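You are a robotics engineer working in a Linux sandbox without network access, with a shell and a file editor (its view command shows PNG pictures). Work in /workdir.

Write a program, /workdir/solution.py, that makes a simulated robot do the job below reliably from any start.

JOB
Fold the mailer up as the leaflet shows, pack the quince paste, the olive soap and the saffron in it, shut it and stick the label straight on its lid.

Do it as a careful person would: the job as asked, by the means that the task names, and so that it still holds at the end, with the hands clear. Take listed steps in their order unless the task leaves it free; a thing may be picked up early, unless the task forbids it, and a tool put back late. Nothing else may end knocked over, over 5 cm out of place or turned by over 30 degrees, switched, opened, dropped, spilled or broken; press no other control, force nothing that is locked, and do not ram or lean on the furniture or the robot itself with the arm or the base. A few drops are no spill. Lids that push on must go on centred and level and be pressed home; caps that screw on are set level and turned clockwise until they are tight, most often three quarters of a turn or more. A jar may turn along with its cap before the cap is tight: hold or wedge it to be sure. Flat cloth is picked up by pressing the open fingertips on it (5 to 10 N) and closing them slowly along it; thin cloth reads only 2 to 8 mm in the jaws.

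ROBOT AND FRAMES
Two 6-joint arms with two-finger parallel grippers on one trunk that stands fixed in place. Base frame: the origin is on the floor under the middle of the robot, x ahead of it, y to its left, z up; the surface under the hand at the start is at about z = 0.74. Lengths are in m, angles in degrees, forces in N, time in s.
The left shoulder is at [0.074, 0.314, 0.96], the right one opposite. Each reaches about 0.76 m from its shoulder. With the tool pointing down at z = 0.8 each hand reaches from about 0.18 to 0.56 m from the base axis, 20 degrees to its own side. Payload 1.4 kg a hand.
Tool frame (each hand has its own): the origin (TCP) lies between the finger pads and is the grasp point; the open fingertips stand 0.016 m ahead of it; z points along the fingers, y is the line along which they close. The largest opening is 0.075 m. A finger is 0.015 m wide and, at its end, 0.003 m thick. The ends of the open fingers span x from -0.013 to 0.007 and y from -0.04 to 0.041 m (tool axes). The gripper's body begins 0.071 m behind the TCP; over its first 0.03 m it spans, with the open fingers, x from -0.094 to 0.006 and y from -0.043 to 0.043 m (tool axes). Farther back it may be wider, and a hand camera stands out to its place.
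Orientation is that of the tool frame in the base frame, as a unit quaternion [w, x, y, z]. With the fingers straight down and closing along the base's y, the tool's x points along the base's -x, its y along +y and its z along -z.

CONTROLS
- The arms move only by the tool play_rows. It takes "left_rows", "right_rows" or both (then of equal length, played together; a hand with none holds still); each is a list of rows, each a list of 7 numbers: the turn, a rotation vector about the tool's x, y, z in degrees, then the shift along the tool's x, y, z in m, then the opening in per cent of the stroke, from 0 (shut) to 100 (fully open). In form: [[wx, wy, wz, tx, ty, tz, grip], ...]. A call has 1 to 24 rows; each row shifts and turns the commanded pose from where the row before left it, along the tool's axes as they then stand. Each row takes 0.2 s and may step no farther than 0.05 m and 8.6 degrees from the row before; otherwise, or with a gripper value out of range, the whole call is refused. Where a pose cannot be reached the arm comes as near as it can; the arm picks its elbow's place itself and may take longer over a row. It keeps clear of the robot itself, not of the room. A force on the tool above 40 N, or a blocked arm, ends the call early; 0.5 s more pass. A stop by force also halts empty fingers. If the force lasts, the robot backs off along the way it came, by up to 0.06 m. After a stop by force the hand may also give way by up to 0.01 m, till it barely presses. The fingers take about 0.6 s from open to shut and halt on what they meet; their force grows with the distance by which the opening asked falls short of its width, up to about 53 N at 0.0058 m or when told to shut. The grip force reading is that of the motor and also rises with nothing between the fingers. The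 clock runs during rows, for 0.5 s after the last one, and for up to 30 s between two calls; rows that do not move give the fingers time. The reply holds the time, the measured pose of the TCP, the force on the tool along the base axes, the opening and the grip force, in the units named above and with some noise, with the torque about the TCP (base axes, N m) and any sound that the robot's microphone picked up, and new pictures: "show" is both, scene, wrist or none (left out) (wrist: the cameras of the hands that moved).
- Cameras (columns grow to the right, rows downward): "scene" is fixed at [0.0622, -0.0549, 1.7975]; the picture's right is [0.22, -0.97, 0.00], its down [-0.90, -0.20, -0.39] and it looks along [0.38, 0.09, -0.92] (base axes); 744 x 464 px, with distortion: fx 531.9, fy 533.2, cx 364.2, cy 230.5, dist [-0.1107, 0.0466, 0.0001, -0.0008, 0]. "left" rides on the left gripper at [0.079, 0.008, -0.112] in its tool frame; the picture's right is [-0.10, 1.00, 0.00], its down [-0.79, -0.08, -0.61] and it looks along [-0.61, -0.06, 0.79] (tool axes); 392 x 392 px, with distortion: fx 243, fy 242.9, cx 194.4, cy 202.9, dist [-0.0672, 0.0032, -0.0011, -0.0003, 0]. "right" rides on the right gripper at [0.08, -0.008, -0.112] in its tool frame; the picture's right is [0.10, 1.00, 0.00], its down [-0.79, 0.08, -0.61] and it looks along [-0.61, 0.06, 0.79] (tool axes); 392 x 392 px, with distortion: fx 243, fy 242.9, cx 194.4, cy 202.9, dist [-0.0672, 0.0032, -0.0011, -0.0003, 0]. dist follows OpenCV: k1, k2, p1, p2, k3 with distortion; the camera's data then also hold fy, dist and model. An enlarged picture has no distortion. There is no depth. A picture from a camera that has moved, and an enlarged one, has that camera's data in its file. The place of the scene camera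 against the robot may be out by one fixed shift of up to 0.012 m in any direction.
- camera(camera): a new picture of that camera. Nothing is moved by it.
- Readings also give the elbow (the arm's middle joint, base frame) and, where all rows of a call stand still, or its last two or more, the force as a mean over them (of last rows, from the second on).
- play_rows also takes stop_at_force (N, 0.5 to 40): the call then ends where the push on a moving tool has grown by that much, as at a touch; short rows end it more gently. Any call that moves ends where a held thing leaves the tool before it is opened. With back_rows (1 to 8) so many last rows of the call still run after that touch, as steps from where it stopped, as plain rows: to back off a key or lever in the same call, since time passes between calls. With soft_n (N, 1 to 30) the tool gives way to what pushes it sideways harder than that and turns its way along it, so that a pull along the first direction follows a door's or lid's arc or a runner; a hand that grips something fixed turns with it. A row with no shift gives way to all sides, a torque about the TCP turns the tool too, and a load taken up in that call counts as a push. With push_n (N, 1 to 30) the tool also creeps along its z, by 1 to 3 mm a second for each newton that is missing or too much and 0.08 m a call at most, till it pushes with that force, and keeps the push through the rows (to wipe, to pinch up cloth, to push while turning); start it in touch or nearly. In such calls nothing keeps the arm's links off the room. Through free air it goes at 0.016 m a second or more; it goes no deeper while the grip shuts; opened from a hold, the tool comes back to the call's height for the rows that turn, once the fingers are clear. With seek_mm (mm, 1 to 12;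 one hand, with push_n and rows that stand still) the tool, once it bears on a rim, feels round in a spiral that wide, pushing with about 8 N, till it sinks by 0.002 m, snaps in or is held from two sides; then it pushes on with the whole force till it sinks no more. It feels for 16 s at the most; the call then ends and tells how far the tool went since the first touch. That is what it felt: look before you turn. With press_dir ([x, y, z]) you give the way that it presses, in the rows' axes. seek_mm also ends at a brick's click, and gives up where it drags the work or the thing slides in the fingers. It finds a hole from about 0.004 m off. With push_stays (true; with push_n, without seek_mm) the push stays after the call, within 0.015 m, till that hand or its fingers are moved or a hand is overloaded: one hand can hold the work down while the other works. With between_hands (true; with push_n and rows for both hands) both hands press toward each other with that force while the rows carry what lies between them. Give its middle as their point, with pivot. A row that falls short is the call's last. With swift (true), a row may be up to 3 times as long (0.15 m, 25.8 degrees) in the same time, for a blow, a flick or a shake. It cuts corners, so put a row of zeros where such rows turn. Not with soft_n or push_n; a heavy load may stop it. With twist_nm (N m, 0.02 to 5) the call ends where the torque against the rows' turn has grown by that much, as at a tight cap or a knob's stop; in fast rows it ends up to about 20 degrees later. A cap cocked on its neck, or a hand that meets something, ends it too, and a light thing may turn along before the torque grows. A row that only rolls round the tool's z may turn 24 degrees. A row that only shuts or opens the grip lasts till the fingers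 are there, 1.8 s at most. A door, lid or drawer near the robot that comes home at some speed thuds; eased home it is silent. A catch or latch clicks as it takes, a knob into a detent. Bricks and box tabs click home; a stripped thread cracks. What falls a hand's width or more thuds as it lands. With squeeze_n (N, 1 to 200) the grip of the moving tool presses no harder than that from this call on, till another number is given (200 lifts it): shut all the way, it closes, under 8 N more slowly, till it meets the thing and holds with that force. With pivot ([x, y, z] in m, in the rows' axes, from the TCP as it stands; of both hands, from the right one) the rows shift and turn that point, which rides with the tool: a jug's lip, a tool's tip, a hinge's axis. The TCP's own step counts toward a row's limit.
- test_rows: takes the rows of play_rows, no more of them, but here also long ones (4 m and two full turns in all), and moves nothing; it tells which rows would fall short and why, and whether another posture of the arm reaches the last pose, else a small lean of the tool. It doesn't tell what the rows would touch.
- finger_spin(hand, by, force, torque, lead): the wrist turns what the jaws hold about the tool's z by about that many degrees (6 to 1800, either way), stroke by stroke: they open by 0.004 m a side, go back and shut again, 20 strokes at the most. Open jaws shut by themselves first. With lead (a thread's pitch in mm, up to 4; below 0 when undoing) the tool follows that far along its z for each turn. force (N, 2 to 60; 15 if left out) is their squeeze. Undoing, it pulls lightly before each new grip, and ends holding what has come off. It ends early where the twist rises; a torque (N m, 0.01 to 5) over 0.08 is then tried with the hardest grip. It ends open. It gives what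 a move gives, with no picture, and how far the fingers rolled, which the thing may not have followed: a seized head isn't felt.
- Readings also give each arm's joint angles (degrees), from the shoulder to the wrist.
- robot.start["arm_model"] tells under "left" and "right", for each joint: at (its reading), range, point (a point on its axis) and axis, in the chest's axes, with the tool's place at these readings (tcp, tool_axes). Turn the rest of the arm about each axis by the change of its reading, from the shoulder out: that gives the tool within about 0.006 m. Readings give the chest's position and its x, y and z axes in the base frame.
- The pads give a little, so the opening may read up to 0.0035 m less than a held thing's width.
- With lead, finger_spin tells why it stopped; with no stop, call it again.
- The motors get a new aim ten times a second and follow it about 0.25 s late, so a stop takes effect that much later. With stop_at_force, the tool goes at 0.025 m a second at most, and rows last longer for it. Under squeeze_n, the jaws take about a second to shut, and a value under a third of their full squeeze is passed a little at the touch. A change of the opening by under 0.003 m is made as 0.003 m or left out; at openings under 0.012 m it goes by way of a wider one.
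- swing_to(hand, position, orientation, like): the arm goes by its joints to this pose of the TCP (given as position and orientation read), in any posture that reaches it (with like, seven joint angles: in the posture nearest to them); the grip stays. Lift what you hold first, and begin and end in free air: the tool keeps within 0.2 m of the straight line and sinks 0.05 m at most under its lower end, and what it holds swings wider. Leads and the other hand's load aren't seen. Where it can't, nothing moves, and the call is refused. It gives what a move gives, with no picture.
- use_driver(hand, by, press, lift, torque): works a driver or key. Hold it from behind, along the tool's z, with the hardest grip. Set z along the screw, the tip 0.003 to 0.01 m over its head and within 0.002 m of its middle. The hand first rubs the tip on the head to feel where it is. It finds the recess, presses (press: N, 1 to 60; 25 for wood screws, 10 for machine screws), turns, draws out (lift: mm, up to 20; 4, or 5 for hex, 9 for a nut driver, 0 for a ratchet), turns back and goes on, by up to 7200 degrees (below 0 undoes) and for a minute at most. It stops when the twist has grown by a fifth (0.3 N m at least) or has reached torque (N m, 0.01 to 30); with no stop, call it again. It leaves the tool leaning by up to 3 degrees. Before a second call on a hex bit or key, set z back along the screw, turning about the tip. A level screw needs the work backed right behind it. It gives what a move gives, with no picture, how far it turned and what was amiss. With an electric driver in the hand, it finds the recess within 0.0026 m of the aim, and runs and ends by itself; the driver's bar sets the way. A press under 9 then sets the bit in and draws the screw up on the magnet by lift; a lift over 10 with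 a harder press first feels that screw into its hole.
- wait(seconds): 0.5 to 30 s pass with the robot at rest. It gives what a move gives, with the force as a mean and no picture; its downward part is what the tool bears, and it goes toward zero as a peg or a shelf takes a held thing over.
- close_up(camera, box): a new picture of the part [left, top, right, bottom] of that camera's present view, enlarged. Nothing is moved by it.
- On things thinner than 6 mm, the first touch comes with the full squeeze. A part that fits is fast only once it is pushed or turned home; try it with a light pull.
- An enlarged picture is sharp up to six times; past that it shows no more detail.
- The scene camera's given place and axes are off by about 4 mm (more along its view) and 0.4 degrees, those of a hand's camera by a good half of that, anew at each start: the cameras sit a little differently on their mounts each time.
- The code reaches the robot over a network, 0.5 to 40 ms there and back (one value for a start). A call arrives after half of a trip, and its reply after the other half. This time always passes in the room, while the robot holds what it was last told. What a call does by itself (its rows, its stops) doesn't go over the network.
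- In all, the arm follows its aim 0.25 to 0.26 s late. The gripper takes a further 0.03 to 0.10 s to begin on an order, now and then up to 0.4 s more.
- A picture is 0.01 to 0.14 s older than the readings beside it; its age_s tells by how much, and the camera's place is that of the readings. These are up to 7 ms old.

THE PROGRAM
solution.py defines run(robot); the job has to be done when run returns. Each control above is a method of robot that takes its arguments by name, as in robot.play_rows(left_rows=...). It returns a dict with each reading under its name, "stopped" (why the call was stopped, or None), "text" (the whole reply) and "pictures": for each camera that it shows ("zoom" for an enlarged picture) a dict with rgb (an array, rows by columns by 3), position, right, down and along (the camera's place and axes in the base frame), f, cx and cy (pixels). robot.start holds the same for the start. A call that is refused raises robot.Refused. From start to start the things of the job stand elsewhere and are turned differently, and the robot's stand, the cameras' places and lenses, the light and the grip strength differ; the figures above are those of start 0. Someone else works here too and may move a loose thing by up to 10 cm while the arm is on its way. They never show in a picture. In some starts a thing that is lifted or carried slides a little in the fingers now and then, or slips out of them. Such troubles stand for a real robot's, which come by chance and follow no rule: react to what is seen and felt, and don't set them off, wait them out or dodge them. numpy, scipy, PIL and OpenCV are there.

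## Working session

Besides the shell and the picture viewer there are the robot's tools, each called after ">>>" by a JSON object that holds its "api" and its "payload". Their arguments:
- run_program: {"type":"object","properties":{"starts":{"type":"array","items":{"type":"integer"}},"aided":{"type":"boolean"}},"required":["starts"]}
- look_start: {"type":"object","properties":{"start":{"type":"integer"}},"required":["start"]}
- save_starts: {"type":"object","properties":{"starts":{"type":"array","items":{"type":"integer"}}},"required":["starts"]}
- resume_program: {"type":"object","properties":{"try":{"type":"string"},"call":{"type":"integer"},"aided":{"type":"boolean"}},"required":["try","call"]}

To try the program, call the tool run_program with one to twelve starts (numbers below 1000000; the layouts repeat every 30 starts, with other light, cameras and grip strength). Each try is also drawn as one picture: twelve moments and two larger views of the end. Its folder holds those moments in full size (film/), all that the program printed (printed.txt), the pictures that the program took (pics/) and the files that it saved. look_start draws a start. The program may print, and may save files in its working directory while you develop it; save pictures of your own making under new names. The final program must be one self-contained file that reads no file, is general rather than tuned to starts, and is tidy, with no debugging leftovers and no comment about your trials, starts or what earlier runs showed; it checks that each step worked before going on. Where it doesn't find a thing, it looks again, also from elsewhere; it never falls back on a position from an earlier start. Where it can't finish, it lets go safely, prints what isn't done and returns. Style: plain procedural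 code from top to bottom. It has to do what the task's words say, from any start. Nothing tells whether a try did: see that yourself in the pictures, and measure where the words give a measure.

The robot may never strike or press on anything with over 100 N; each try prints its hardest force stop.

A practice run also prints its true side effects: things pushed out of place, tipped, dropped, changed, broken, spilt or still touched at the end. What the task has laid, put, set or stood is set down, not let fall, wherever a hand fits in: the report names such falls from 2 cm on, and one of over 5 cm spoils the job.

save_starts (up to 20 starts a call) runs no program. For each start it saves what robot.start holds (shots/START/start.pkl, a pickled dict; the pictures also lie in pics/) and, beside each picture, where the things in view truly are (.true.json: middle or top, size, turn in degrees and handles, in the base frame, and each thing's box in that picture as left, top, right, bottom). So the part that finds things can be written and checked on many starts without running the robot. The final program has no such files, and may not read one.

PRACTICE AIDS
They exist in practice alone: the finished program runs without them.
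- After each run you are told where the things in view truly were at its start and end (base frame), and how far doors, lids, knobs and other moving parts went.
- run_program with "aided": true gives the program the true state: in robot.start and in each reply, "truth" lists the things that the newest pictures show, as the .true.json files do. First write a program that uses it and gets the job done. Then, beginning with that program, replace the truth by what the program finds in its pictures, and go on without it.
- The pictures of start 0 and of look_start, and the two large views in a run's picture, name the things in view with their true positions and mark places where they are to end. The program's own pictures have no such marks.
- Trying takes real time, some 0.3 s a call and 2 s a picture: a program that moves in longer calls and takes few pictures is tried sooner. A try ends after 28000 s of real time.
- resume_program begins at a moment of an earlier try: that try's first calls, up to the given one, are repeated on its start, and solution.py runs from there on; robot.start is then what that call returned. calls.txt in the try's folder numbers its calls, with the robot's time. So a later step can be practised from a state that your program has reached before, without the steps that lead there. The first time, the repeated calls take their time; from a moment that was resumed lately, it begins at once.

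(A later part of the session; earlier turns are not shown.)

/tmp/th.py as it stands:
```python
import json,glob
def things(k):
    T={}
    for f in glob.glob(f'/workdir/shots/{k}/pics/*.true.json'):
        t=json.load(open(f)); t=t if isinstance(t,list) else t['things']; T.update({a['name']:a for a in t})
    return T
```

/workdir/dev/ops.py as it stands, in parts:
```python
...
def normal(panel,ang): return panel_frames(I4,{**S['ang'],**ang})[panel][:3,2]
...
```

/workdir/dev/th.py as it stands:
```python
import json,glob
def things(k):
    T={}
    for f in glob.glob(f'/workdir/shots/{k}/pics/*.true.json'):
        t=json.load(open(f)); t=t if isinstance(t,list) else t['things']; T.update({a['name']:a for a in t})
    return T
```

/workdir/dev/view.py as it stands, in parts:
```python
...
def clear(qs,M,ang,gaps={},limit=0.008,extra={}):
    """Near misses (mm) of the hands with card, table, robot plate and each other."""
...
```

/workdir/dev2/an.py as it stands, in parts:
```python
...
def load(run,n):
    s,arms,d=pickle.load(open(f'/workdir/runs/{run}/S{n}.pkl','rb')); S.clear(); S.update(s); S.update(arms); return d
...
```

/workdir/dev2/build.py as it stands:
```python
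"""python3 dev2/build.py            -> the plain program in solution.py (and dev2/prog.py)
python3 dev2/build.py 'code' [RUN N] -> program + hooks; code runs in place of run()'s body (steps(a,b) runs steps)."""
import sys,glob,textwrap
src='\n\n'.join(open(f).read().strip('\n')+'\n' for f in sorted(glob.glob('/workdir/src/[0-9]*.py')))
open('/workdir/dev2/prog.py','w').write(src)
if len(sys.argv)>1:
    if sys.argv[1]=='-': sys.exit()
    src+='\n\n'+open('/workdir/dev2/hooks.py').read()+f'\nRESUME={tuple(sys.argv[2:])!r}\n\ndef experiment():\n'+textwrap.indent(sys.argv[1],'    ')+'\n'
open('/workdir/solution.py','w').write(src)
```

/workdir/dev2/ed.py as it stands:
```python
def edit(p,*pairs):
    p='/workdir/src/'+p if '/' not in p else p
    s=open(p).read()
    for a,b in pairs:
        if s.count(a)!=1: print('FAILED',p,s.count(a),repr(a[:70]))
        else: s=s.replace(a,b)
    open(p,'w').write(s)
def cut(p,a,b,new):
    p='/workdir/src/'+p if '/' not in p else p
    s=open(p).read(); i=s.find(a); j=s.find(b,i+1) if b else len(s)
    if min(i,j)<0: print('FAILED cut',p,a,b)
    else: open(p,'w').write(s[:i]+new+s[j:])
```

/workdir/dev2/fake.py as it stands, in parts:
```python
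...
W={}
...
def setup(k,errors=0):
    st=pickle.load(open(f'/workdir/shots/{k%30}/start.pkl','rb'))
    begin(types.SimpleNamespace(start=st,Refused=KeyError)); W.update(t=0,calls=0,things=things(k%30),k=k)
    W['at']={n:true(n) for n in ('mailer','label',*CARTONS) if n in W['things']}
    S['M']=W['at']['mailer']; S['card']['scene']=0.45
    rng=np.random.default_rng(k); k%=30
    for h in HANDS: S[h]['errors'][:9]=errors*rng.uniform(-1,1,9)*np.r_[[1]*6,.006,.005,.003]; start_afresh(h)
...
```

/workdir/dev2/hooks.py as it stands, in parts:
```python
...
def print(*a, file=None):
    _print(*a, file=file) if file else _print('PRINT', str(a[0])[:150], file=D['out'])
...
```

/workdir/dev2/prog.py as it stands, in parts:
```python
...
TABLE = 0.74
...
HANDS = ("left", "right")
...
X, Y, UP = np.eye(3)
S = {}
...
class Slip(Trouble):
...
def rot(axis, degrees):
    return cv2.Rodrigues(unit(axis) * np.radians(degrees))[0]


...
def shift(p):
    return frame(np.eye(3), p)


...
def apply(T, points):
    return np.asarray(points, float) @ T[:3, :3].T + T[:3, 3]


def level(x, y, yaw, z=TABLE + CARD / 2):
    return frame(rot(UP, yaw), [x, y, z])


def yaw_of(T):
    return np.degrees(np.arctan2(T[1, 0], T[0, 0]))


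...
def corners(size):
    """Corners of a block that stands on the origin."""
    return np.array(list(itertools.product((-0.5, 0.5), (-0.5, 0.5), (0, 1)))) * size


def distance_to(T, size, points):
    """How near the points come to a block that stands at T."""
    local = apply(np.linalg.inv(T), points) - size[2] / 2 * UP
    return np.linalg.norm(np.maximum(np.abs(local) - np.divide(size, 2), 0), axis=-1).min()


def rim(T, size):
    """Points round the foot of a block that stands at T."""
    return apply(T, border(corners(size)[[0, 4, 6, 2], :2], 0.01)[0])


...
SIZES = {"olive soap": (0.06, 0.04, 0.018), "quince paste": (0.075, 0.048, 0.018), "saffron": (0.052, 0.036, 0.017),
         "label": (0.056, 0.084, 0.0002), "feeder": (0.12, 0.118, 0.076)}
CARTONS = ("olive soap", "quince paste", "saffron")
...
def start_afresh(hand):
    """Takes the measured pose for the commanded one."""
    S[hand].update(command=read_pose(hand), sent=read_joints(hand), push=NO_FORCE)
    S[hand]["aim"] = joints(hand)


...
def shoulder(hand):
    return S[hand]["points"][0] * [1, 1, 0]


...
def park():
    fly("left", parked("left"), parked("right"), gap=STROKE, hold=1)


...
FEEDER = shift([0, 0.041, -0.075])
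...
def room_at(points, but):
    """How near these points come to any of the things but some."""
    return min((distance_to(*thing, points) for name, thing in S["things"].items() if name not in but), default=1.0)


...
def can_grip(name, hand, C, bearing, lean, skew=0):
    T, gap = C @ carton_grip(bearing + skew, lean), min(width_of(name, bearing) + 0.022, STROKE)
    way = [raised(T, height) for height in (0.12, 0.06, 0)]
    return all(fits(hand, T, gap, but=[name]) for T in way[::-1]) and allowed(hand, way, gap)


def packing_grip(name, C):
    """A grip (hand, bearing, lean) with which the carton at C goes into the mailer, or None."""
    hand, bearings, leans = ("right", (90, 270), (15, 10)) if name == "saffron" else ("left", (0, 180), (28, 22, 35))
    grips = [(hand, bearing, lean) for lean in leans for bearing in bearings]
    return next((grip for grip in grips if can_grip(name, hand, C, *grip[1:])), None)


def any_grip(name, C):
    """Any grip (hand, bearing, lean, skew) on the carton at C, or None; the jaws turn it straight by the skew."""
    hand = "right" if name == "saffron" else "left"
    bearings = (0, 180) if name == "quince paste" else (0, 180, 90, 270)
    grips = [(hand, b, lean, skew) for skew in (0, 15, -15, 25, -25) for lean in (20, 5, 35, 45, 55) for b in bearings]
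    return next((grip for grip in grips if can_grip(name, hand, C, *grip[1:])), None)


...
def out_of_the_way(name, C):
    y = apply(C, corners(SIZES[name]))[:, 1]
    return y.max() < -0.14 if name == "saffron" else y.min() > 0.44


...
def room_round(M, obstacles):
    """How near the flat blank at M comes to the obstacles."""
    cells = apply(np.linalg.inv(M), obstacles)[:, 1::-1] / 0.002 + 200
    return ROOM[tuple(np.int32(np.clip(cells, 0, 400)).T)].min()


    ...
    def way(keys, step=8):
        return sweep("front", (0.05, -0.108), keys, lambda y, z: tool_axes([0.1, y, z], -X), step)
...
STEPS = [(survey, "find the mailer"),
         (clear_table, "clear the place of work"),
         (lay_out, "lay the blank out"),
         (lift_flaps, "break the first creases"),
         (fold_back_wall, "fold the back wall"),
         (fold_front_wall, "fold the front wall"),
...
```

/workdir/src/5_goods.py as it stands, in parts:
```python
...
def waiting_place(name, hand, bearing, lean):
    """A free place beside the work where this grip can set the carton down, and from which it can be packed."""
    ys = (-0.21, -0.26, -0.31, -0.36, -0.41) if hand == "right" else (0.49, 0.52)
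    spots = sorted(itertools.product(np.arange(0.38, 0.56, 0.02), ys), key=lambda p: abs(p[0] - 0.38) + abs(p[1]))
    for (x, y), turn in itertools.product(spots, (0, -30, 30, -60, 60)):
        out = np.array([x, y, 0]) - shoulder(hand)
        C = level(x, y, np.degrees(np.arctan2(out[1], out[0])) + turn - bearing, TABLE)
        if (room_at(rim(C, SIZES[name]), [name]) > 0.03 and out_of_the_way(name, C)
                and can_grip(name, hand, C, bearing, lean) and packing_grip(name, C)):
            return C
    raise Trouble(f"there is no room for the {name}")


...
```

```bash
cd /workdir; cat > /tmp/t.py <<'EOF'
import pickle,sys,numpy as np,itertools,glob
sys.path.insert(0,'/workdir/dev2')
import prog as P
from prog import *
np.set_printoptions(precision=3,suppress=True)
s,arms,d=pickle.load(open('runs/113_start216/S82.pkl','rb')); P.S.update(s); P.S.update(arms)
P.allowed=lambda *a:True
name='quince paste'; hand='left'; C=S['things'][name][0]
grip=any_grip(name,C); print(grip, packing_grip(name,C), apply(C, corners(SIZES[name]))[:,1].min())
_,bearing,lean,_=grip
for y in (0.58,0.55,0.52,0.49):
    row=''
    for x in np.arange(0.26,0.62,0.02):
        r=''
        for turn in (0,-30,30,-60,60):
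            out = np.array([x, y, 0]) - shoulder(hand)
            C = level(x, y, np.degrees(np.arctan2(out[1], out[0])) + turn - bearing, TABLE)
            r+= 'r' if room_at(rim(C, SIZES[name]), [name]) <= 0.03 else 'w' if not out_of_the_way(name,C) else 'g' if not can_grip(name, hand, C, bearing, lean) else 'p' if not packing_grip(name,C) else '#'
        row+=r+' '
    print(y,row)
EOF
python3 /tmp/t.py; grep -n "==\|break_crease\|see\|press" runs/113_start215/log.txt | sed -n 1,24p | cut -c1-170; /tmp/g 113_start215 228 244 | cut -c1-150
```

```text
('left', 0, 20, 0) ('left', 0, 28) 0.41939563740089536
0.58 #g### ##### ##### ##### ##### ##### ##### ##### ###rr ##rrr r#rrr r#r#r r#rgr ggggg ggggg ggggg ggggg ggggg 
0.55 gg### #g### ##### ##### ##### ##### #r#rr rrrrr rrrrr rrrrr rrrrr rrrrr rrrrr rrrrr ggggg ggggg ggggg ggggg 
0.52 gg### #g### ##### ##### ##### ##### rrrrr rrrrr rrrrr rrrrr rrrrr rrrrr rrrrr rrrrr rrrrr ggggg ggggg ggggg 
0.49 gg#g# #g### #g### ##### ##### ##### rrrrr rrrrr rrrrr rrrrr rrrrr rrrrr rrrrr rrrrr rrrrr grrgg ggggg ggggg 
1:== 0 survey @0 0s real 0s cpu 0s
4:== 1 clear_table @36 44s real 47s cpu 3s
17:== 2 lay_out @124 103s real 128s cpu 5s
24:== 3 lift_flaps @207 212s real 272s cpu 11s
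25:.break_crease(front,-0.045,0.0643) @207-225 234s M(414,103,-3.1) t0 mine[-0.8,-2.9,1.4] 
26:.see @230 lrs [-0.8,-2.9,1.4]->[-0.5,0.2,0.5] m0.01 *fr0/0
27:  !! 242 break_crease:1495 stopped in row 7 (left hand): the force on the tool passed its limit at 40 N (the readings are from after the stop); the commanded pose is n
28:.break_crease(front,-0.045,0.0643) @230-242 TROUBLE stopped in row 7 (left hand): the force on the tool passed its limit at 40 N (the readings are from after the stop)
29:FAIL stopped in row 7 (left hand): the force on the tool passed its limit at 40 N (the readings are from after the stop); the commanded pose is now the measured one ['
32:.see @264 lrs [-1.5,-0.9,0.5]->[-1.2,-0.5,0.4] m0.01 *fr4/4
33:.break_crease(front,-0.045,0.0643) @264-282 298s M(415,104,-3.1) t0 mine[-1.2,-0.5,0.4] fr26
34:.see @287 lrs [-1.2,-0.5,0.4]->[-0.5,-0.1,0.4] m0.01 *fr26/26
35:.break_crease(tuck,0.0,0.0589) @287-305 323s M(417,105,-3.1) t0 mine[-1.5,-1.1,0.4] fr26 tu3
36:.see @310 lrs [-1.5,-1.1,0.4]->[-1.3,0.5,0.4] m0.01 *tu1/3
37:.break_crease(tuck,0.0,0.0589) @310-328 350s M(417,106,-3.1) t0 mine[-1.3,-0.5,0.4] fr26 tu4
38:.see @333 lrs [-1.3,-0.5,0.4]->[-0.6,0.2,0.4] m0.01 *tu2/4
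39:.break_crease(tuck,0.0,0.0589) @333-351 375s M(417,109,-3.1) t0 mine[-0.4,-2.8,0.4] fr26 tu27
40:.see @356 lrs [-0.4,-2.8,0.4]->[-0.7,0.0,0.4] m0.01 *tu27/27
41:== 4 fold_back_wall @356 378s real 511s cpu 38s
43:  !! 384 press:1441 stopped in row 4 (right hand): the arm was blocked; the commanded pose is now the measured one  
45:.see @408 lrs [-1.8,1.0,1.4]->[0.3,0.8,0.1] m0.00 *ba97/94 *li-19/-13 *tu27/14 *LBE-40/-41 *RBE-42/-41
46:== 5 fold_front_wall @408 441s real 624s cpu 44s
48:.see @436 lrs [-0.5,-4.3,-1.9]->[0.7,-1.0,0.3] m0.00 *fr86/85 LFE-21/-12 RFE-29/-12
49:== 6 turn_to_robot @436 480s real 681s cpu 48s
232 break_crease:1486 |l p[-44,-89,31] e[2,-1,1] F[-5,5,0] g75 |M(414,103,-3.1) t0 
234 break_crease:1489 |l p[-48,-88,3] e[-2,-1,3] F[-3,1,14] g75 |M(414,103,-3.1) t0 
236 break_crease:1491 |l p[-48,-88,2] e[-2,-2,2] F[1,-1,18] g67/6 |M(414,102,-2.1) t0 
238 break_crease:1492 |l p[-48,-89,3] e[-2,-3,3] F[-1,-2,25] g65/13 |M(414,102,-2.1) t0 
240 break_crease:1494 |l p[-47,-88,12] e[-1,-4,4] F[1,-4,21] g65/11 |M(414,102,-2.1) t0 fr14
242 break_crease:1495 |l p[-48,-91,18] e[-2,-20,-9] F[2,-2,0] g57 |M(415,104,-3.1) t0 fr4
  !! 242 break_crease:1495 stopped in row 7 (left hand): the force on the tool passed its limit at 40 N (the readings are from after the stop); the co
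244 settle:267 |M(415,104,-3.1) t0 fr4
```

```bash
cd /workdir; sed -n '/== 10/,/== 12/p' runs/113_start217/log.txt | cut -c1-210; echo; sed -n '/== 9/,/== 10/p' runs/113_start235/log.txt | cut -c1-150
```

```text
== 10 fold_wings @903 919s real 1682s cpu 84s
..see @910 lrs [0.2,-0.6,1.0]->[-0.1,-0.8,0.9] m0.01 
..pinch(right) @910-916 935s M(404,112,-109.9) t0 mine[-0.1,-0.8,0.9] ba90 fr90 LBE90 LFE90 LI99 LO90 LT80 li-10 RBE90 RFE90 RI99 RO90 RT80 tu13
..carry((410,70,-78.0)) @916-918 939s M(406,66,-78.9) t0 mine[4.4,0.5,0.8] ba90 fr90 LBE90 LFE90 LI99 LO90 LT80 li-10 RBE90 RFE90 RI99 RO90 RT80 tu13
.hand_over(right,(410,70,-78.0)) @903-918 939s M(406,66,-78.9) t0 mine[4.4,0.5,0.8] ba90 fr90 LBE90 LFE90 LI99 LO90 LT80 li-10 RBE90 RFE90 RI99 RO90 RT80 tu13
.see @921 ls [4.4,0.5,0.8]->[-0.9,-1.6,0.1] m0.01 
.push_wing(left) @921-956 976s M(406,65,-78.9) t0 mine[-1.8,-1.4,0.1] ba90 fr90 LBE90 LFE90 LI99 LO90 LT80 LW100 li-11 RBE90 RFE90 RI99 RO90 RT80 tu7
.see @959 ls [-3.2,-1.2,0.2]->[-2.4,-1.2,0.5] m0.01 tu14/7 *LW84/100
.push_wing(left) @959-982 1002s M(406,65,-78.9) t0 mine[-2.4,-1.2,0.5] ba90 fr90 LBE90 LFE90 LI99 LO90 LT80 LW103 li-10 RBE90 RFE90 RI99 RO90 RT80 tu7
.see @985 ls [-1.3,-0.4,0.4]->[-2.1,-1.4,0.4] m0.01 tu15/7 *LW85/103
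FAIL the left wing doesn't stay folded ['fold_wings:1903', 'fold:1508'] @985
PRINT Trouble: the left wing doesn't stay folded.
.withdraw() @986-1002 1024s M(406,65,-78.9) t0 mine[-2.1,-1.4,0.4] ba90 fr90 LBE90 LFE90 LI99 LO90 LT80 LW103 li-10 RBE90 RFE90 RI99 RO90 RT80 tu13
.see @1009 lrs [-2.1,-1.4,0.4]->[-1.2,-1.6,0.8] m0.01 *li-9/-10 *tu11/13 *LW104/103
..see @1016 lrs [-1.2,-1.6,0.8]->[-1.3,-1.5,0.4] m0.01 
..pinch(left) @1016-1022 1047s M(404,65,-78.9) t0 mine[-0.9,0.5,0.4] ba90 fr90 LBE90 LFE90 LI99 LO90 LT80 LW103 li-10 RBE90 RFE90 RI99 RO90 RT80 tu13
..carry((410,100,-98.0)) @1022-1024 1050s M(405,99,-97.9) t0 mine[-4.0,1.9,0.1] ba90 fr90 LBE90 LFE90 LI99 LO90 LT80 LW103 li-10 RBE90 RFE90 RI99 RO90 RT80 tu13
.hand_over(left,(410,100,-98.0)) @1009-1024 1050s M(405,99,-97.9) t0 mine[-4.0,1.9,0.1] ba90 fr90 LBE90 LFE90 LI99 LO90 LT80 LW103 li-10 RBE90 RFE90 RI99 RO90 RT80 tu13
.see @1027 rs [-4.0,1.9,0.1]->[-1.1,-1.5,0.0] m0.01 
.push_wing(right) @1027-1062 1088s M(404,99,-98.9) t0 mine[-1.2,-0.5,1.0] ba90 fr90 LBE90 LFE90 LI99 LO90 LT80 LW103 li-10 RBE90 RFE90 RI99 RO90 RT80 RW100 tu7
.see @1065 rs [-0.9,0.0,1.0]->[-1.4,-0.8,0.7] m0.01 tu15/7 *RW100/100
== 11 shut_lid @1065 1090s real 2084s cpu 108s
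.carry((410,100,-90.0)) @1065-1067 1096s M(410,100,-89.9) t0 mine[-1.0,-2.8,0.0] ba90 fr90 LBE90 LFE90 LI99 LO90 LT80 LW103 li-10 RBE90 RFE90 RI99 RO90 RT80 RW100 tu7
.see @1070 rs [-1.0,-2.8,0.0]->[-1.3,-0.8,0.2] m0.01 tu15/7
.bend_tuck() @1070-1078 1112s M(410,100,-89.9) t0 mine[-1.3,-0.8,0.2] ba90 fr90 LBE90 LFE90 LI99 LO90 LT80 LW103 li-15 RBE90 RFE90 RI99 RO90 RT80 RW100 tu105
.take_over_tuck() @1084-1096 1129s M(410,97,-89.9) t0 mine[-4.3,-0.8,0.2] ba90 fr89 LBE90 LFE90 LI99 LO90 LT80 LW103 li-8 RBE90 RFE90 RI99 RO90 RT80 RW94 tu107
.lower_lid() @1096-1104 1140s M(412,96,-89.9) t0 mine[-5.3,-2.8,0.2] ba91 fr89 LBE90 LFE90 LI99 LO90 LT80 LW102 li91 RBE90 RFE90 RI99 RO90 RT80 RW94 tu88
.press_lid() @1104-1108 1146s M(412,96,-89.9) t0 mine[-5.3,-2.8,0.2] ba91 fr89 LBE90 LFE90 LI99 LO90 LT80 LW102 li91 RBE90 RFE90 RI99 RO90 RT80 RW94 tu88
.see @1115 lrs [-5.3,-2.8,0.2]->[-1.3,-2.0,0.2] m0.01 *li89/91 RW101/94
== 12 stick_label @1115 1152s real 2248s cpu 115s

== 9 pack_cartons @642 625s real 1222s cpu 60s
..see @655 lrs [-0.2,-5.7,-0.2]->[0.3,-1.7,-0.4] m0.01 
..pinch(right) @655-661 644s M(415,111,-87.1) t0 mine[-0.4,2.3,0.6] ba89 fr90 LBE90 LFE90 LI99 LO90 LT81 li-12 RBE90 RFE90 RI98 RO90 RT81 tu13
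..carry((400,120,-112.0)) @661-663 648s M(397,116,-112.1) t0 mine[-3.7,-0.7,0.1] ba89 fr90 LBE90 LFE90 LI99 LO90 LT81 li-12 RBE90 RFE90 RI98 RO90 RT81
.hand_over(right,(400,120,-112.0)) @642-663 648s M(397,116,-112.1) t0 mine[-3.7,-0.7,0.1] ba89 fr90 LBE90 LFE90 LI99 LO90 LT81 li-12 RBE90 RFE90 RI98 
..find(olive soap) @671-673 656s (375,490,33.5) off[-2.0,-0.9,2.6]
..see @679 rs [-11.0,-7.0,-3.9]->[1.7,-1.6,0.9] m0.01 
..pick(olive soap,left,0,28) @679-695 678s True (375,492,30.9) in box[-357.8,-144.7,139.0] z0.861 t1
..stow(olive soap,left,0,28,(-0.032, -0.032, -0.032)) @695-717 696s True (411,136,-17.1) in box[-30.7,0.5,91.0] z0.752 t0
.pack(olive soap,(-0.032, -0.032, -0.032)) @671-717 696s M(401,107,-108.1) t0 mine[1.7,-1.6,0.9] ba90 fr90 LBE90 LFE90 LI99 LO90 LT81 li-12 RBE90 RFE9
..find(quince paste) @717-719 696s (478,489,-4.4) off[0.7,1.3,-178.3]
..see @725 rs [1.7,-1.6,0.9]->[1.5,-1.6,0.7] m0.01 
..pick(quince paste,left,0,28) @725-741 717s True (473,489,172.9) in box[-385.2,-50.5,-79.0] z0.749 t0
..stow(quince paste,left,0,28,(0.026, 0.026, 0.006)) @741-743 TROUBLE stopped in row 1 (left hand): the held thing left the tool; the commanded pose i
..find(quince paste) @749-751 724s (472,488,-5.9) off[0.2,1.5,-178.9]
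..see @757 rs [1.5,-1.6,0.7]->[1.5,-1.4,0.8] m0.01 
..pick(quince paste,left,0,28) @757-773 746s True (471,490,173.9) in box[-385.6,-52.7,-78.0] z0.856 t1
..stow(quince paste,left,0,28,(0.026, 0.026, 0.006)) @773-797 766s True (402,98,160.9) in box[8.6,2.6,-92.0] z0.752 t0
.pack(quince paste,(0.026, 0.026, 0.006)) @717-797 766s M(402,107,-107.1) t0 mine[1.8,-2.4,-0.2] ba90 fr90 LBE90 LFE90 LI99 LO90 LT81 li-12 RBE90 RFE9
..find(saffron) @797-799 766s (385,-230,12.0) off[0.6,1.2,-0.9]
..see @805 ls [1.8,-2.4,-0.2]->[1.4,-2.1,-0.2] m0.01 
..pick(saffron,right,90,15) @805-821 790s True (386,-232,12.9) in box[328.9,83.8,120.0] z0.862 t1
..stow(saffron,right,90,15,(0.048, 0.056, 0.044)) @821-843 811s True (388,64,-18.1) in box[45.2,-0.8,89.0] z0.751 t0
.pack(saffron,(0.048, 0.056, 0.044)) @797-843 811s M(402,107,-107.1) t0 mine[1.4,-2.1,-0.2] ba90 fr90 LBE90 LFE90 LI99 LO90 LT81 li-12 RBE90 RFE90 RI9
== 10 fold_wings @843 811s real 1466s cpu 78s
```

```bash
cd /workdir; cat > /tmp/e.py <<'EOF'
import sys; sys.path.insert(0,'/workdir/dev2')
from ed import *
edit('5_goods.py',('''    ys = (-0.21, -0.26, -0.31, -0.36, -0.41) if hand == "right" else (0.49, 0.52)
    spots = sorted(itertools.product(np.arange(0.38, 0.56, 0.02), ys), key=lambda p: abs(p[0] - 0.38) + abs(p[1]))
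''','''    ys = (-0.21, -0.26, -0.31, -0.36, -0.41) if hand == "right" else (0.49, 0.52, 0.55)
    spots = sorted(itertools.product(np.arange(0.3, 0.56, 0.02), ys),
                   key=lambda p: max(p[0] - 0.38, 4 * (0.38 - p[0])) + abs(p[1]) + 0.1 * (p[1] > 0.53))
'''))
EOF
python3 /tmp/e.py; python3 dev2/build.py -; cat dev2/fake.py; nproc
```

```text
"""A robot without physics or pictures, to try the planning."""
import sys,types,pickle,json,glob,time,traceback; sys.path[:0]=['/workdir/dev2','/workdir/dev']
import prog as P
from prog import *
from th import things
W={}
def fake_call(name,**kw):
    if name=='test_rows': return dict(text='ok')
    r=dict(S['reply']); r.update(text='heard: click',stopped=None); S['clicks']+=1
    if name=='play_rows':
        W['t']+=0.2*len(kw.get('left_rows') or kw['right_rows'])+0.5; W['calls']+=1
        for h in HANDS:
            if h+'_rows' in kw:
                q=S[h]['aim']; q=q-S[h]['errors'][:6]-FLEX*torques(h,q,S[h]['push'],1.0); a=np.zeros(7); a[JOINTS]=q; r[h+'_joint angles']=a
                T=chain(h,q)[0]; x,y,z,w=Rotation.from_matrix(T[:3,:3]).as_quat(); r[h+'_position']=T[:3,3]; r[h+'_orientation']=[w,x,y,z]
                r[h+'_opening']=max(0.002,S[h]['gap']+(0.004 if kw.get('squeeze_n')==7 else 0))
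    if name=='wait': W['t']+=kw['seconds']
    S['reply']=r; return r
P.call=fake_call
def true(name):
    t=W['things'][name]; return level(*t['centre'][:2],t['yaw'],TABLE+CARD/2 if name=='mailer' else P.HEIGHTS[name])
def setup(k,errors=0):
    st=pickle.load(open(f'/workdir/shots/{k%30}/start.pkl','rb'))
    begin(types.SimpleNamespace(start=st,Refused=KeyError)); W.update(t=0,calls=0,things=things(k%30),k=k)
    W['at']={n:true(n) for n in ('mailer','label',*CARTONS) if n in W['things']}
    S['M']=W['at']['mailer']; S['card']['scene']=0.45
    rng=np.random.default_rng(k); k%=30
    for h in HANDS: S[h]['errors'][:9]=errors*rng.uniform(-1,1,9)*np.r_[[1]*6,.006,.005,.003]; start_afresh(h)
def find(name):
    S['things'][name]=W['at'][name],SIZES[name]
    if name=='label': S['things']['feeder']=W['at'][name]@FEEDER,SIZES['feeder']
    return W['at'][name]
P.find=find; P.snapshot=lambda *a:None; P.fit_thing=lambda name,pic,T,least=0:(T,SIZES[name])
def see(creases={},**kw): S['angles'].update(creases)
def stowed(name,*a):
    _st(name,*a); W["at"][name]=S["things"][name][0]; return True
_st=P.stow; P.stow=stowed
P.say=lambda *a:0; P.off=lambda *a:0; P.true_pose=lambda *a:0; P.D={'truth':{'label':{'foot_top_z':0,'tilt':0}}}
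def label_near(L,least):
    W['ln']=W.get('ln',0)+1; return L if W['ln']>2 else None
P.label_near=label_near
P.see=see; P.find_blank=lambda:False
def scene_of(*a):
    p=dict(S['scene']); p['log']=np.log(cv2.GaussianBlur(np.float32(p['rgb']),(0,0),0.7)+4); return p
P.scene_of=scene_of
_wp=P.waiting_place
def wp(name,*a):
    C=_wp(name,*a); W['at'][name]=C; W.setdefault('moves',[]).append((name,a,C[:2,3].round(2).tolist())); return C
P.waiting_place=wp
_sh=P.shove
def sh(name):
    r=_sh(name); W.setdefault('moves',[]).append(('shove',name,r)); W['at'][name]=shift([0.05,0,0])@W['at'][name]; return r
P.shove=sh
_drag=P.drag
def drag(goal):
    _drag(goal); W['drags']=W.get('drags',0)+1; M=between(S['M'],goal,10)[7]; S['M']=level(*M[:2,3],yaw_of(M))
P.drag=drag
def sight(hand,views):
    W.setdefault('views',[]).append(int(sum(best_joints(hand,viewing(hand,apply(S['M'],0.03*Y),l,r))[1]<1 for l,r in views)))
P.sight=sight
if __name__=='__main__':
    a,b=int(sys.argv[2]),int(sys.argv[3])
    for k in eval(sys.argv[1]):
        W.clear(); t0=time.time()
        try:
            setup(k,float(sys.argv[4]) if sys.argv[4:] else 0)
            park(); [sight(h,VIEWS[:3]) for h in HANDS]; out=''
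            for step,_ in STEPS[a:b]:
                step(); out+=f" {W['t']:.0f}"
        except Exception as e:
            out+=f" {e!r} "+str([f"{f.name}:{f.lineno}" for f in traceback.extract_tb(e.__traceback__)][1:])
        print(k,out,'calls',W['calls'],'views',W.get('views'),'drags',W.get('drags'),W.get('moves'),f"cpu {time.time()-t0:.0f}",flush=True)
2
```

```bash
cd /workdir; grep -h "sight(" runs/10[235]_*/log.txt runs/113_*/log.txt | grep "6 views\|5 views" | sed 's/.*err//' | tr -d '[]' | python3 -c "
import sys,numpy as np
np.set_printoptions(precision=1,suppress=True)
A=np.array([[float(x) for x in l.split()] for l in sys.stdin]); print(len(A),A.std(0),A.min(0),A.max(0))"
cat > dev2/mc.py <<'EOF'
"""Monte Carlo of the planning: python3 dev2/mc.py from to move steps"""
import sys; sys.path[:0]=['/workdir/dev2']
from fake import *
import fake
a,b,move=int(sys.argv[1]),int(sys.argv[2]),float(sys.argv[3]); steps=eval(sys.argv[4])
for k in range(a,b):
    W.clear(); out=''
    try:
        setup(k,3.5); rng=np.random.default_rng(k+7)
        g=level(*rng.uniform(-.012,.012,2),rng.uniform(-1,1),0)
        for h in HANDS: S[h]['errors'][6:9]=g[:3,3]+rng.normal(0,1,3)*[.005,.004,.002]; start_afresh(h)
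        for n in W['at']: W['at'][n]=g@W['at'][n]
        S['M']=W['at']['mailer']
        if move:
            n=CARTONS[k//30%3]
            for _ in range(100):
                C=shift(rot(UP,rng.uniform(0,360))@X*rng.uniform(.4,1)*move)@W['at'][n]@level(0,0,rng.uniform(-40,40),0)
                r=rim(C,SIZES[n])
                if r[:,0].min()>0.2 and r[:,0].max()<0.72 and room_round(S['M'],r)>0.01 and all(distance_to(W['at'][o],SIZES[o],r)>0.01 for o in CARTONS if o!=n) and distance_to(W['at']['label']@FEEDER,SIZES['feeder'],r)>0.02:
                    W['at'][n]=C; break
        at0={n:W['at'][n][:2,3].round(2).tolist()+[round(yaw_of(W['at'][n]))] for n in CARTONS}
        park()
        for s in steps:
            if s==9:
                S['M']=level(0.42,0.11,-86); S['angles'].update(front=90,back=90,lid=-10,tuck=13)
            if s==12: S['M']=level(0.41,0.10,-90)
            STEPS[s][0]()
    except Exception as e:
        print(k,k%30,repr(e),[f"{f.name}:{f.lineno}" for f in traceback.extract_tb(e.__traceback__)][1:-1],at0,W.get('moves'),flush=True)
    else:
        if any(m[0]=='shove' for m in W.get('moves',[])) and k%30!=25 or len(W.get('moves',[]))>3: print(k,k%30,'ok',at0,[m[:2] for m in W['moves']],flush=True)
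print('done',a,b)
EOF
(OMP_NUM_THREADS=1 timeout 560 python3 dev2/mc.py 0 90 0 "[1,9,12]" > /tmp/mc1.txt 2>&1 &  OMP_NUM_THREADS=1 timeout 560 python3 dev2/mc.py 90 180 0.1 "[1,9,12]" > /tmp/mc2.txt 2>&1; wait); cut -c1-330 /tmp/mc1.txt /tmp/mc2.txt
```

```text
94 [ 0.5  0.3  0.7  2.8  1.3  1.9 14.6  9.4  3.7] [ -1.2  -2.1  -0.5  -5.4  -2.7  -4.9 -37.  -28.   -9. ] [ 1.2 -0.4  2.8  6.8  4.1  3.8 32.  21.   9. ]
done 0 90
135 15 ok {'olive soap': [0.25, 0.28, -21], 'quince paste': [0.24, 0.43, 170], 'saffron': [0.26, -0.21, -16]} [('olive soap', ('left', 90, 20)), ('shove', 'quince paste'), ('quince paste', ('left', 180, 5))]
172 22 Trouble("the right hand can't reach") ['stick_label:2082', 'lay_label:2046', 'go:470', 'track:370'] {'olive soap': [0.53, 0.52, 167], 'quince paste': [0.41, 0.45, 113], 'saffron': [0.55, -0.16, 155]} [('quince paste', ('left', 0, 20), [0.38, 0.49]), ('saffron', ('right', 180, 35), [0.38, -0.21])]
175 25 ok {'olive soap': [0.44, 0.32, 20], 'quince paste': [0.21, 0.32, -96], 'saffron': [0.42, -0.25, -6]} [('olive soap', ('left', 0, 20)), ('shove', 'quince paste'), ('quince paste', ('left', 0, 20)), ('saffron', ('right', 0, 20))]
176 26 Trouble('no hand gets at the saffron') ['pack_cartons:1845', 'pack:1352'] {'olive soap': [0.69, 0.26, -159], 'quince paste': [0.44, 0.31, -39], 'saffron': [0.68, -0.24, -77]} [('olive soap', ('left', 180, 45), [0.38, 0.49]), ('quince paste', ('left', 0, 20), [0.48, 0.49]), ('shove', 'saffron', True), ('shove', 'saffron', 
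done 90 180
```

```bash
cd /workdir; python3 - <<'EOF'
s=open('dev2/fake.py').read()
s=s.replace("W['at'][name]=shift([0.05,0,0])@W['at'][name]; return r","W['at'][name]=shift(0.75*r*W.get('move',X))@W['at'][name]; return r\n_al=P.allowed\ndef al(hand,way,gap):\n    if len(way)==5: W['move']=way[3][:3,3]-way[2][:3,3]\n    return True\nP.allowed=al")
open('dev2/fake.py','w').write(s)
s=open('dev2/mc.py').read()
s=s.replace("S[h]['errors'][6:9]=g[:3,3]+rng.normal(0,1,3)*[.005,.004,.002]; start_afresh(h)","S[h]['errors'][:9]=np.r_[rng.normal(0,1,6)*[.5,.3,.7,2.8,1.3,1.9]+[0,-1.3,1.1,0,0,0],g[:3,3]+rng.normal(0,1,3)*[.013,.007,.0037]]; start_afresh(h)")
open('dev2/mc.py','w').write(s)
EOF
(OMP_NUM_THREADS=1 timeout 570 python3 dev2/mc.py 0 240 0 "[1,9,12]" > /tmp/mc1.txt 2>&1 &  OMP_NUM_THREADS=1 timeout 570 python3 dev2/mc.py 90 300 0.1 "[1,9,12]" > /tmp/mc2.txt 2>&1; wait); cut -c1-330 /tmp/mc1.txt /tmp/mc2.txt | grep -v " ok "
```

```text
19 19 Trouble('no hand gets at the saffron') ['clear_table:1313'] {'olive soap': [0.69, 0.19, -27], 'quince paste': [0.46, 0.39, -131], 'saffron': [0.7, -0.14, 50]} [('olive soap', ('left', 0, 45), [0.38, 0.49]), ('quince paste', ('left', 180, 20), [0.48, 0.49]), ('shove', 'saffron', False)]
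49 19 Trouble('no hand gets at the saffron') ['clear_table:1313'] {'olive soap': [0.69, 0.2, -25], 'quince paste': [0.45, 0.4, -129], 'saffron': [0.71, -0.12, 52]} [('olive soap', ('left', 0, 45), [0.38, 0.49]), ('quince paste', ('left', 180, 20), [0.48, 0.49]), ('shove', 'saffron', False)]
112 22 Trouble("the right hand can't reach") ['stick_label:2082', 'lay_label:2046', 'go:470', 'track:370'] {'olive soap': [0.53, 0.52, 167], 'quince paste': [0.42, 0.44, 113], 'saffron': [0.48, -0.15, -165]} [('quince paste', ('left', 0, 20), [0.38, 0.49]), ('saffron', ('right', 180, 20), [0.38, -0.21])]
172 22 Trouble("the right hand can't reach") ['stick_label:2082', 'take_label:2039', 'fly:478', 'by_joints:383'] {'olive soap': [0.53, 0.52, 167], 'quince paste': [0.41, 0.45, 113], 'saffron': [0.48, -0.14, -165]} [('quince paste', ('left', 0, 20), [0.38, 0.49]), ('saffron', ('right', 180, 20), [0.38, -0.21])]
229 19 Trouble('no hand gets at the saffron') ['clear_table:1313'] {'olive soap': [0.69, 0.21, -25], 'quince paste': [0.46, 0.41, -129], 'saffron': [0.71, -0.12, 52]} [('olive soap', ('left', 0, 45), [0.38, 0.49]), ('quince paste', ('left', 180, 20), [0.48, 0.49]), ('shove', 'saffron', False)]
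done 0 240
112 22 Trouble("the right hand can't reach") ['stick_label:2082', 'lay_label:2046', 'go:470', 'track:370'] {'olive soap': [0.6, 0.56, 129], 'quince paste': [0.42, 0.44, 113], 'saffron': [0.48, -0.15, -165]} [('quince paste', ('left', 0, 20), [0.38, 0.49]), ('saffron', ('right', 180, 20), [0.38, -0.21]), ('olive soap', ('left', 2
172 22 Trouble("the right hand can't reach") ['stick_label:2082', 'take_label:2039', 'fly:478', 'by_joints:383'] {'olive soap': [0.53, 0.52, 167], 'quince paste': [0.41, 0.45, 113], 'saffron': [0.52, -0.12, -148]} [('quince paste', ('left', 0, 20), [0.38, 0.49]), ('saffron', ('right', 180, 20), [0.38, -0.21])]
229 19 Trouble('no hand gets at the saffron') ['clear_table:1313'] {'olive soap': [0.69, 0.21, -25], 'quince paste': [0.39, 0.38, -126], 'saffron': [0.71, -0.12, 52]} [('olive soap', ('left', 0, 45), [0.38, 0.49]), ('quince paste', ('left', 180, 20), [0.48, 0.49]), ('shove', 'saffron', False)]
done 90 300
```

```bash
cd /workdir; wc -l src/*.py; cat src/5_goods.py
```

```text
  205 src/1_geometry.py
  340 src/2_motion.py
  414 src/3_vision.py
  159 src/4_fit.py
  242 src/5_goods.py
  463 src/6_fold.py
  263 src/7_close.py
   70 src/8_run.py
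 2156 total
# ---------------------------------------------------------------- handling the cartons

PLATE = shift([0.057, 0, 0.845]), (0.2, 1.0, 0.05)


def hand_points(gap):
    camera = list(itertools.product((0.066, 0.104), (-0.022, 0.022), (-0.116, -0.152)))
    wrist = list(itertools.product((-0.075, -0.013), (-0.031, 0.031), (-0.16, -0.21)))
    return np.array(finger_points(gap) + camera + wrist)


def room_at(points, but):
    """How near these points come to any of the things but some."""
    return min((distance_to(*thing, points) for name, thing in S["things"].items() if name not in but), default=1.0)


def fits(hand, T, gap, but=(), room=0.006):
    """Whether the hand reaches T with ease and keeps clear of the robot and of all things but some."""
    points = apply(T, hand_points(gap))
    if room_at(points, but) < room:
        return False
    q, miss = best_joints(hand, T)
    low, high = limits(hand)
    return (miss < 0.1 and min(*(q - low), *(high - q)) > 2
            and distance_to(*PLATE, points - S[hand]["errors"][6:9]) > 0.015
            and distance_to(*PLATE, chain(hand, q)[1][3:5]) > 0.065)


def carton_grip(bearing, lean):
    """The hand's pose in the frame of a carton's foot; it points along the bearing and leans back from it."""
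    u, (c, s) = rot(UP, bearing) @ X, cos_sin(lean)
    return frame(tool_axes(s * u - c * UP, -u), 0.006 * s * u + (0.004 + 0.006 * s) * UP)


def width_of(name, bearing):
    return SIZES[name][1 - round(bearing / 90) % 2]


def can_grip(name, hand, C, bearing, lean, skew=0):
    T, gap = C @ carton_grip(bearing + skew, lean), min(width_of(name, bearing) + 0.022, STROKE)
    way = [raised(T, height) for height in (0.12, 0.06, 0)]
    return all(fits(hand, T, gap, but=[name]) for T in way[::-1]) and allowed(hand, way, gap)


def packing_grip(name, C):
    """A grip (hand, bearing, lean) with which the carton at C goes into the mailer, or None."""
    hand, bearings, leans = ("right", (90, 270), (15, 10)) if name == "saffron" else ("left", (0, 180), (28, 22, 35))
    grips = [(hand, bearing, lean) for lean in leans for bearing in bearings]
    return next((grip for grip in grips if can_grip(name, hand, C, *grip[1:])), None)


def any_grip(name, C):
    """Any grip (hand, bearing, lean, skew) on the carton at C, or None; the jaws turn it straight by the skew."""
    hand = "right" if name == "saffron" else "left"
    bearings = (0, 180) if name == "quince paste" else (0, 180, 90, 270)
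    grips = [(hand, b, lean, skew) for skew in (0, 15, -15, 25, -25) for lean in (20, 5, 35, 45, 55) for b in bearings]
    return next((grip for grip in grips if can_grip(name, hand, C, *grip[1:])), None)


def standing(name):
    return S["things"][name][1] != SIZES[name]


def out_of_the_way(name, C):
    y = apply(C, corners(SIZES[name]))[:, 1]
    return y.max() < -0.14 if name == "saffron" else y.min() > 0.44


def waiting_place(name, hand, bearing, lean):
    """A free place beside the work where this grip can set the carton down, and from which it can be packed."""
    ys = (-0.21, -0.26, -0.31, -0.36, -0.41) if hand == "right" else (0.49, 0.52, 0.55)
    spots = sorted(itertools.product(np.arange(0.3, 0.56, 0.02), ys),
                   key=lambda p: max(p[0] - 0.38, 4 * (0.38 - p[0])) + abs(p[1]) + 0.1 * (p[1] > 0.53))
    for (x, y), turn in itertools.product(spots, (0, -30, 30, -60, 60)):
        out = np.array([x, y, 0]) - shoulder(hand)
        C = level(x, y, np.degrees(np.arctan2(out[1], out[0])) + turn - bearing, TABLE)
        if (room_at(rim(C, SIZES[name]), [name]) > 0.03 and out_of_the_way(name, C)
                and can_grip(name, hand, C, bearing, lean) and packing_grip(name, C)):
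            return C
    raise Trouble(f"there is no room for the {name}")


def strokes(name):
    """Where a fingertip may start and how far it moves to tip a standing carton over, or to draw a flat one away."""
    C, size = S["things"][name]
    if standing(name):
        ways = [(size[2] * u, (size[2] - 0.012) * UP - (size[1] / 2 + 0.02) * u, (0.6 * size[2] + 0.014) * u)
                for u in (C[:3, 1], -C[:3, 1])]
    else:
        moves = [far * rot(UP, bearing) @ X for far in (0.06, 0.1) for bearing in (0, 45, -45, 90, -90, 135, -135, 180)]
        ways = [(move, size[2] * UP, move) for move in moves]
    for travel, spot, move in ways:
        goal = shift(travel) @ C
        if (room_at(rim(goal, SIZES[name]), [name]) > 0.01 and goal[0, 3] > min(C[0, 3], 0.36)
                and (standing(name) or any_grip(name, goal))):
            yield C[:3, 3] + spot, move


def shove(name):
    """Tips a standing carton over, or draws a flat one by its top to where it can be gripped; tells if it could."""
    hand = nearer_hand(S["things"][name][0])
    for (spot, move), lean, roll in itertools.product(strokes(name), (0, 0.4, 0.8, -0.5, -0.8), (0, 90, -90)):
        out = unit(spot * [1, 1, 0] - shoulder(hand))
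        start = resting(frame(tool_axes(lean * out - UP, rot(UP, roll) @ -out), spot))
        end = shift(move) @ start
        way = [shift(0.04 * out + 0.08 * UP) @ start, raised(start, 0.012), start, end, raised(end, 0.07)]
        if all(fits(hand, T, 0.0, [name]) for T in way) and allowed(hand, way, 0.0):
            pressing = {} if standing(name) else dict(push_n=3, press_dir=[float(v) for v in -start[2, :3]])
            fly(hand, way[0], gap=0.0)
            go(hand, way[1:3], step=0.006, hold=1)
            go(hand, [start] * 6 + [end], step=0.006, hold=2, **pressing)
            go(hand, way[-1], step=0.02)
            settle(hand)
            fly(hand, parked(hand), hold=1)
            return True
    return False


def pick(name, hand, bearing, lean, skew=0):
    """Takes the carton up, unless a last look from close by shows it elsewhere; tells whether the hand holds it."""
    C, G, width = S["things"][name][0], carton_grip(bearing + skew, lean), width_of(name, bearing)
    fly(hand, [raised(C @ G, 0.12), raised(C @ G, 0.06)], gap=min(width + 0.025, STROKE))
    pic = snapshot(hand)
    seen, size = fit_thing(name, pic, C, 0.7) or (C, SIZES[name] if stands_out(name, pic, C) else None)
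    if size == SIZES[name] and np.all(np.less(apart(C, seen), (0.015, 12))):
        go(hand, [raised(seen @ G, 0.025), seen @ G], step=0.012, hold=6, feel=hand)
        for _ in range(3 if skew else 1):
            stay(hand, width - 0.004, squeeze_n=7, hold=5)
            if -0.003 < opening(hand) - width < 0.0015:
                S["load"], S["taken"] = hand, (seen @ G, width)
                go(hand, raised(seen @ G, 0.11), step=0.02)
                return True
            stay(hand, min(width + 0.02, STROKE), hold=1)
    go(hand, raised(C @ G, 0.12), step=0.025)
    fly(hand, parked(hand), hold=1)
    return False


def set_down(hand, way, width, feel=None):
    """Lowers the carton along the way and opens the jaws just wide enough to leave it."""
    go(hand, way, step=0.004, hold=1, feel=feel)
    S["load"] = None
    stay(hand, width + 0.006, hold=1)


def put_back(hand):
    """Returns the carton in the hand to where it was taken from."""
    T, width = S["taken"]
    try:
        go(hand, raised(pose(hand), max(TABLE + 0.11 - pose(hand)[2, 3], 0)), step=0.02)
        fly(hand, raised(T, 0.11))
        set_down(hand, T, width)
    except Trouble as trouble:
        print(f"The carton can't be put back: {trouble}.")


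def after_slip(hand):
    S["load"] = None
    T = aimed(hand)
    go(hand, raised(T, max(TABLE + 0.11 - T[2, 3], 0)), step=0.025)
    fly(hand, parked(hand), hold=1)


def set_aside(name):
    """Moves a carton towards where it can wait and be packed from; tells whether a hand could get at it."""
    C, size = S["things"][name]
    grip = None if standing(name) else any_grip(name, C)
    if grip is None:
        return shove(name)
    hand, bearing, lean, _ = grip
    goal = waiting_place(name, hand, bearing, lean)
    T = goal @ carton_grip(bearing, lean)
    try:
        if pick(name, *grip):
            fly(hand, raised(T, 0.11))
            go(hand, raised(T, 0.015), step=0.02)
            set_down(hand, T, width_of(name, bearing))
            S["things"][name] = goal, size
            go(hand, raised(T, 0.1), step=0.025)
            fly(hand, parked(hand), hold=1)
    except Slip:
        after_slip(hand)
    return True


def clear_table():
    """Finds the cartons and the feeder, and moves those cartons that lie in the way of the folding."""
    find("label")
    for _ in range(12):
        astray = [name for name in CARTONS if not out_of_the_way(name, find(name)) or standing(name)]
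        if not astray:
            return
        require(any(set_aside(name) for name in astray), f"no hand gets at the {astray[0]}")
    raise Trouble("the cartons stay in the way")


def inside(name):
    """Whether the carton lies within the mailer's walls."""
    x, y, _ = apply(np.linalg.inv(S["M"]), S["things"][name][0][:3, 3])
    return abs(x) < 0.075 and abs(y) < 0.045


def stow(name, hand, bearing, lean, xs):
    """Brings the carton in over the front wall at the first x, lowers it at the second and slides it to the last."""
    def place(x, height):
        turn, y = (90, 0.004) if hand == "left" else (180, 0.0)
        return S["M"] @ level(x, y, turn - bearing, CARD / 2 + height)

    def spot(x, height, y=0.0):
        return shifted(place(x, height) @ carton_grip(bearing, lean), y * Y)
    entry, low, end = xs
    before = shifted(spot(entry, 0.095, -0.051), SIGN[hand] * 0.03 * X)
    aside = shifted(before, SIGN[hand] * 0.16 * X)
    fly(hand, aside)
    go(hand, [before, spot(entry, 0.085, -0.006), spot(entry, 0.04, -0.006), spot(low, 0.024)], step=0.02)
    set_down(hand, [spot(low, 0.002), *[spot(end, 0.002)] * 2, spot(end, 0.0)], width_of(name, bearing), hand)
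    go(hand, spot(end, 0.075), step=0.025)
    seen = fit_thing(name, snapshot(hand), place(end, 0.0), 0.3)
    go(hand, [before, aside], step=0.025)
    park()
    S["things"][name] = seen or (place(end, 0.0), SIZES[name])
    return seen


def pack(name, xs):
    """Puts a carton into the mailer, its long side from front to back."""
    for _ in range(7):
        grip = packing_grip(name, find(name))
        if inside(name):
            return
        if grip is None or standing(name):
            require(set_aside(name), f"no hand gets at the {name}")
            continue
        fly(OTHER[grip[0]], standby(OTHER[grip[0]]), hold=1)
        see()
        try:
            if pick(name, *grip) and stow(name, *grip, xs) and inside(name):
                return
        except Slip:
            after_slip(grip[0])
        park()
    raise Trouble(f"the {name} could not be packed")
```

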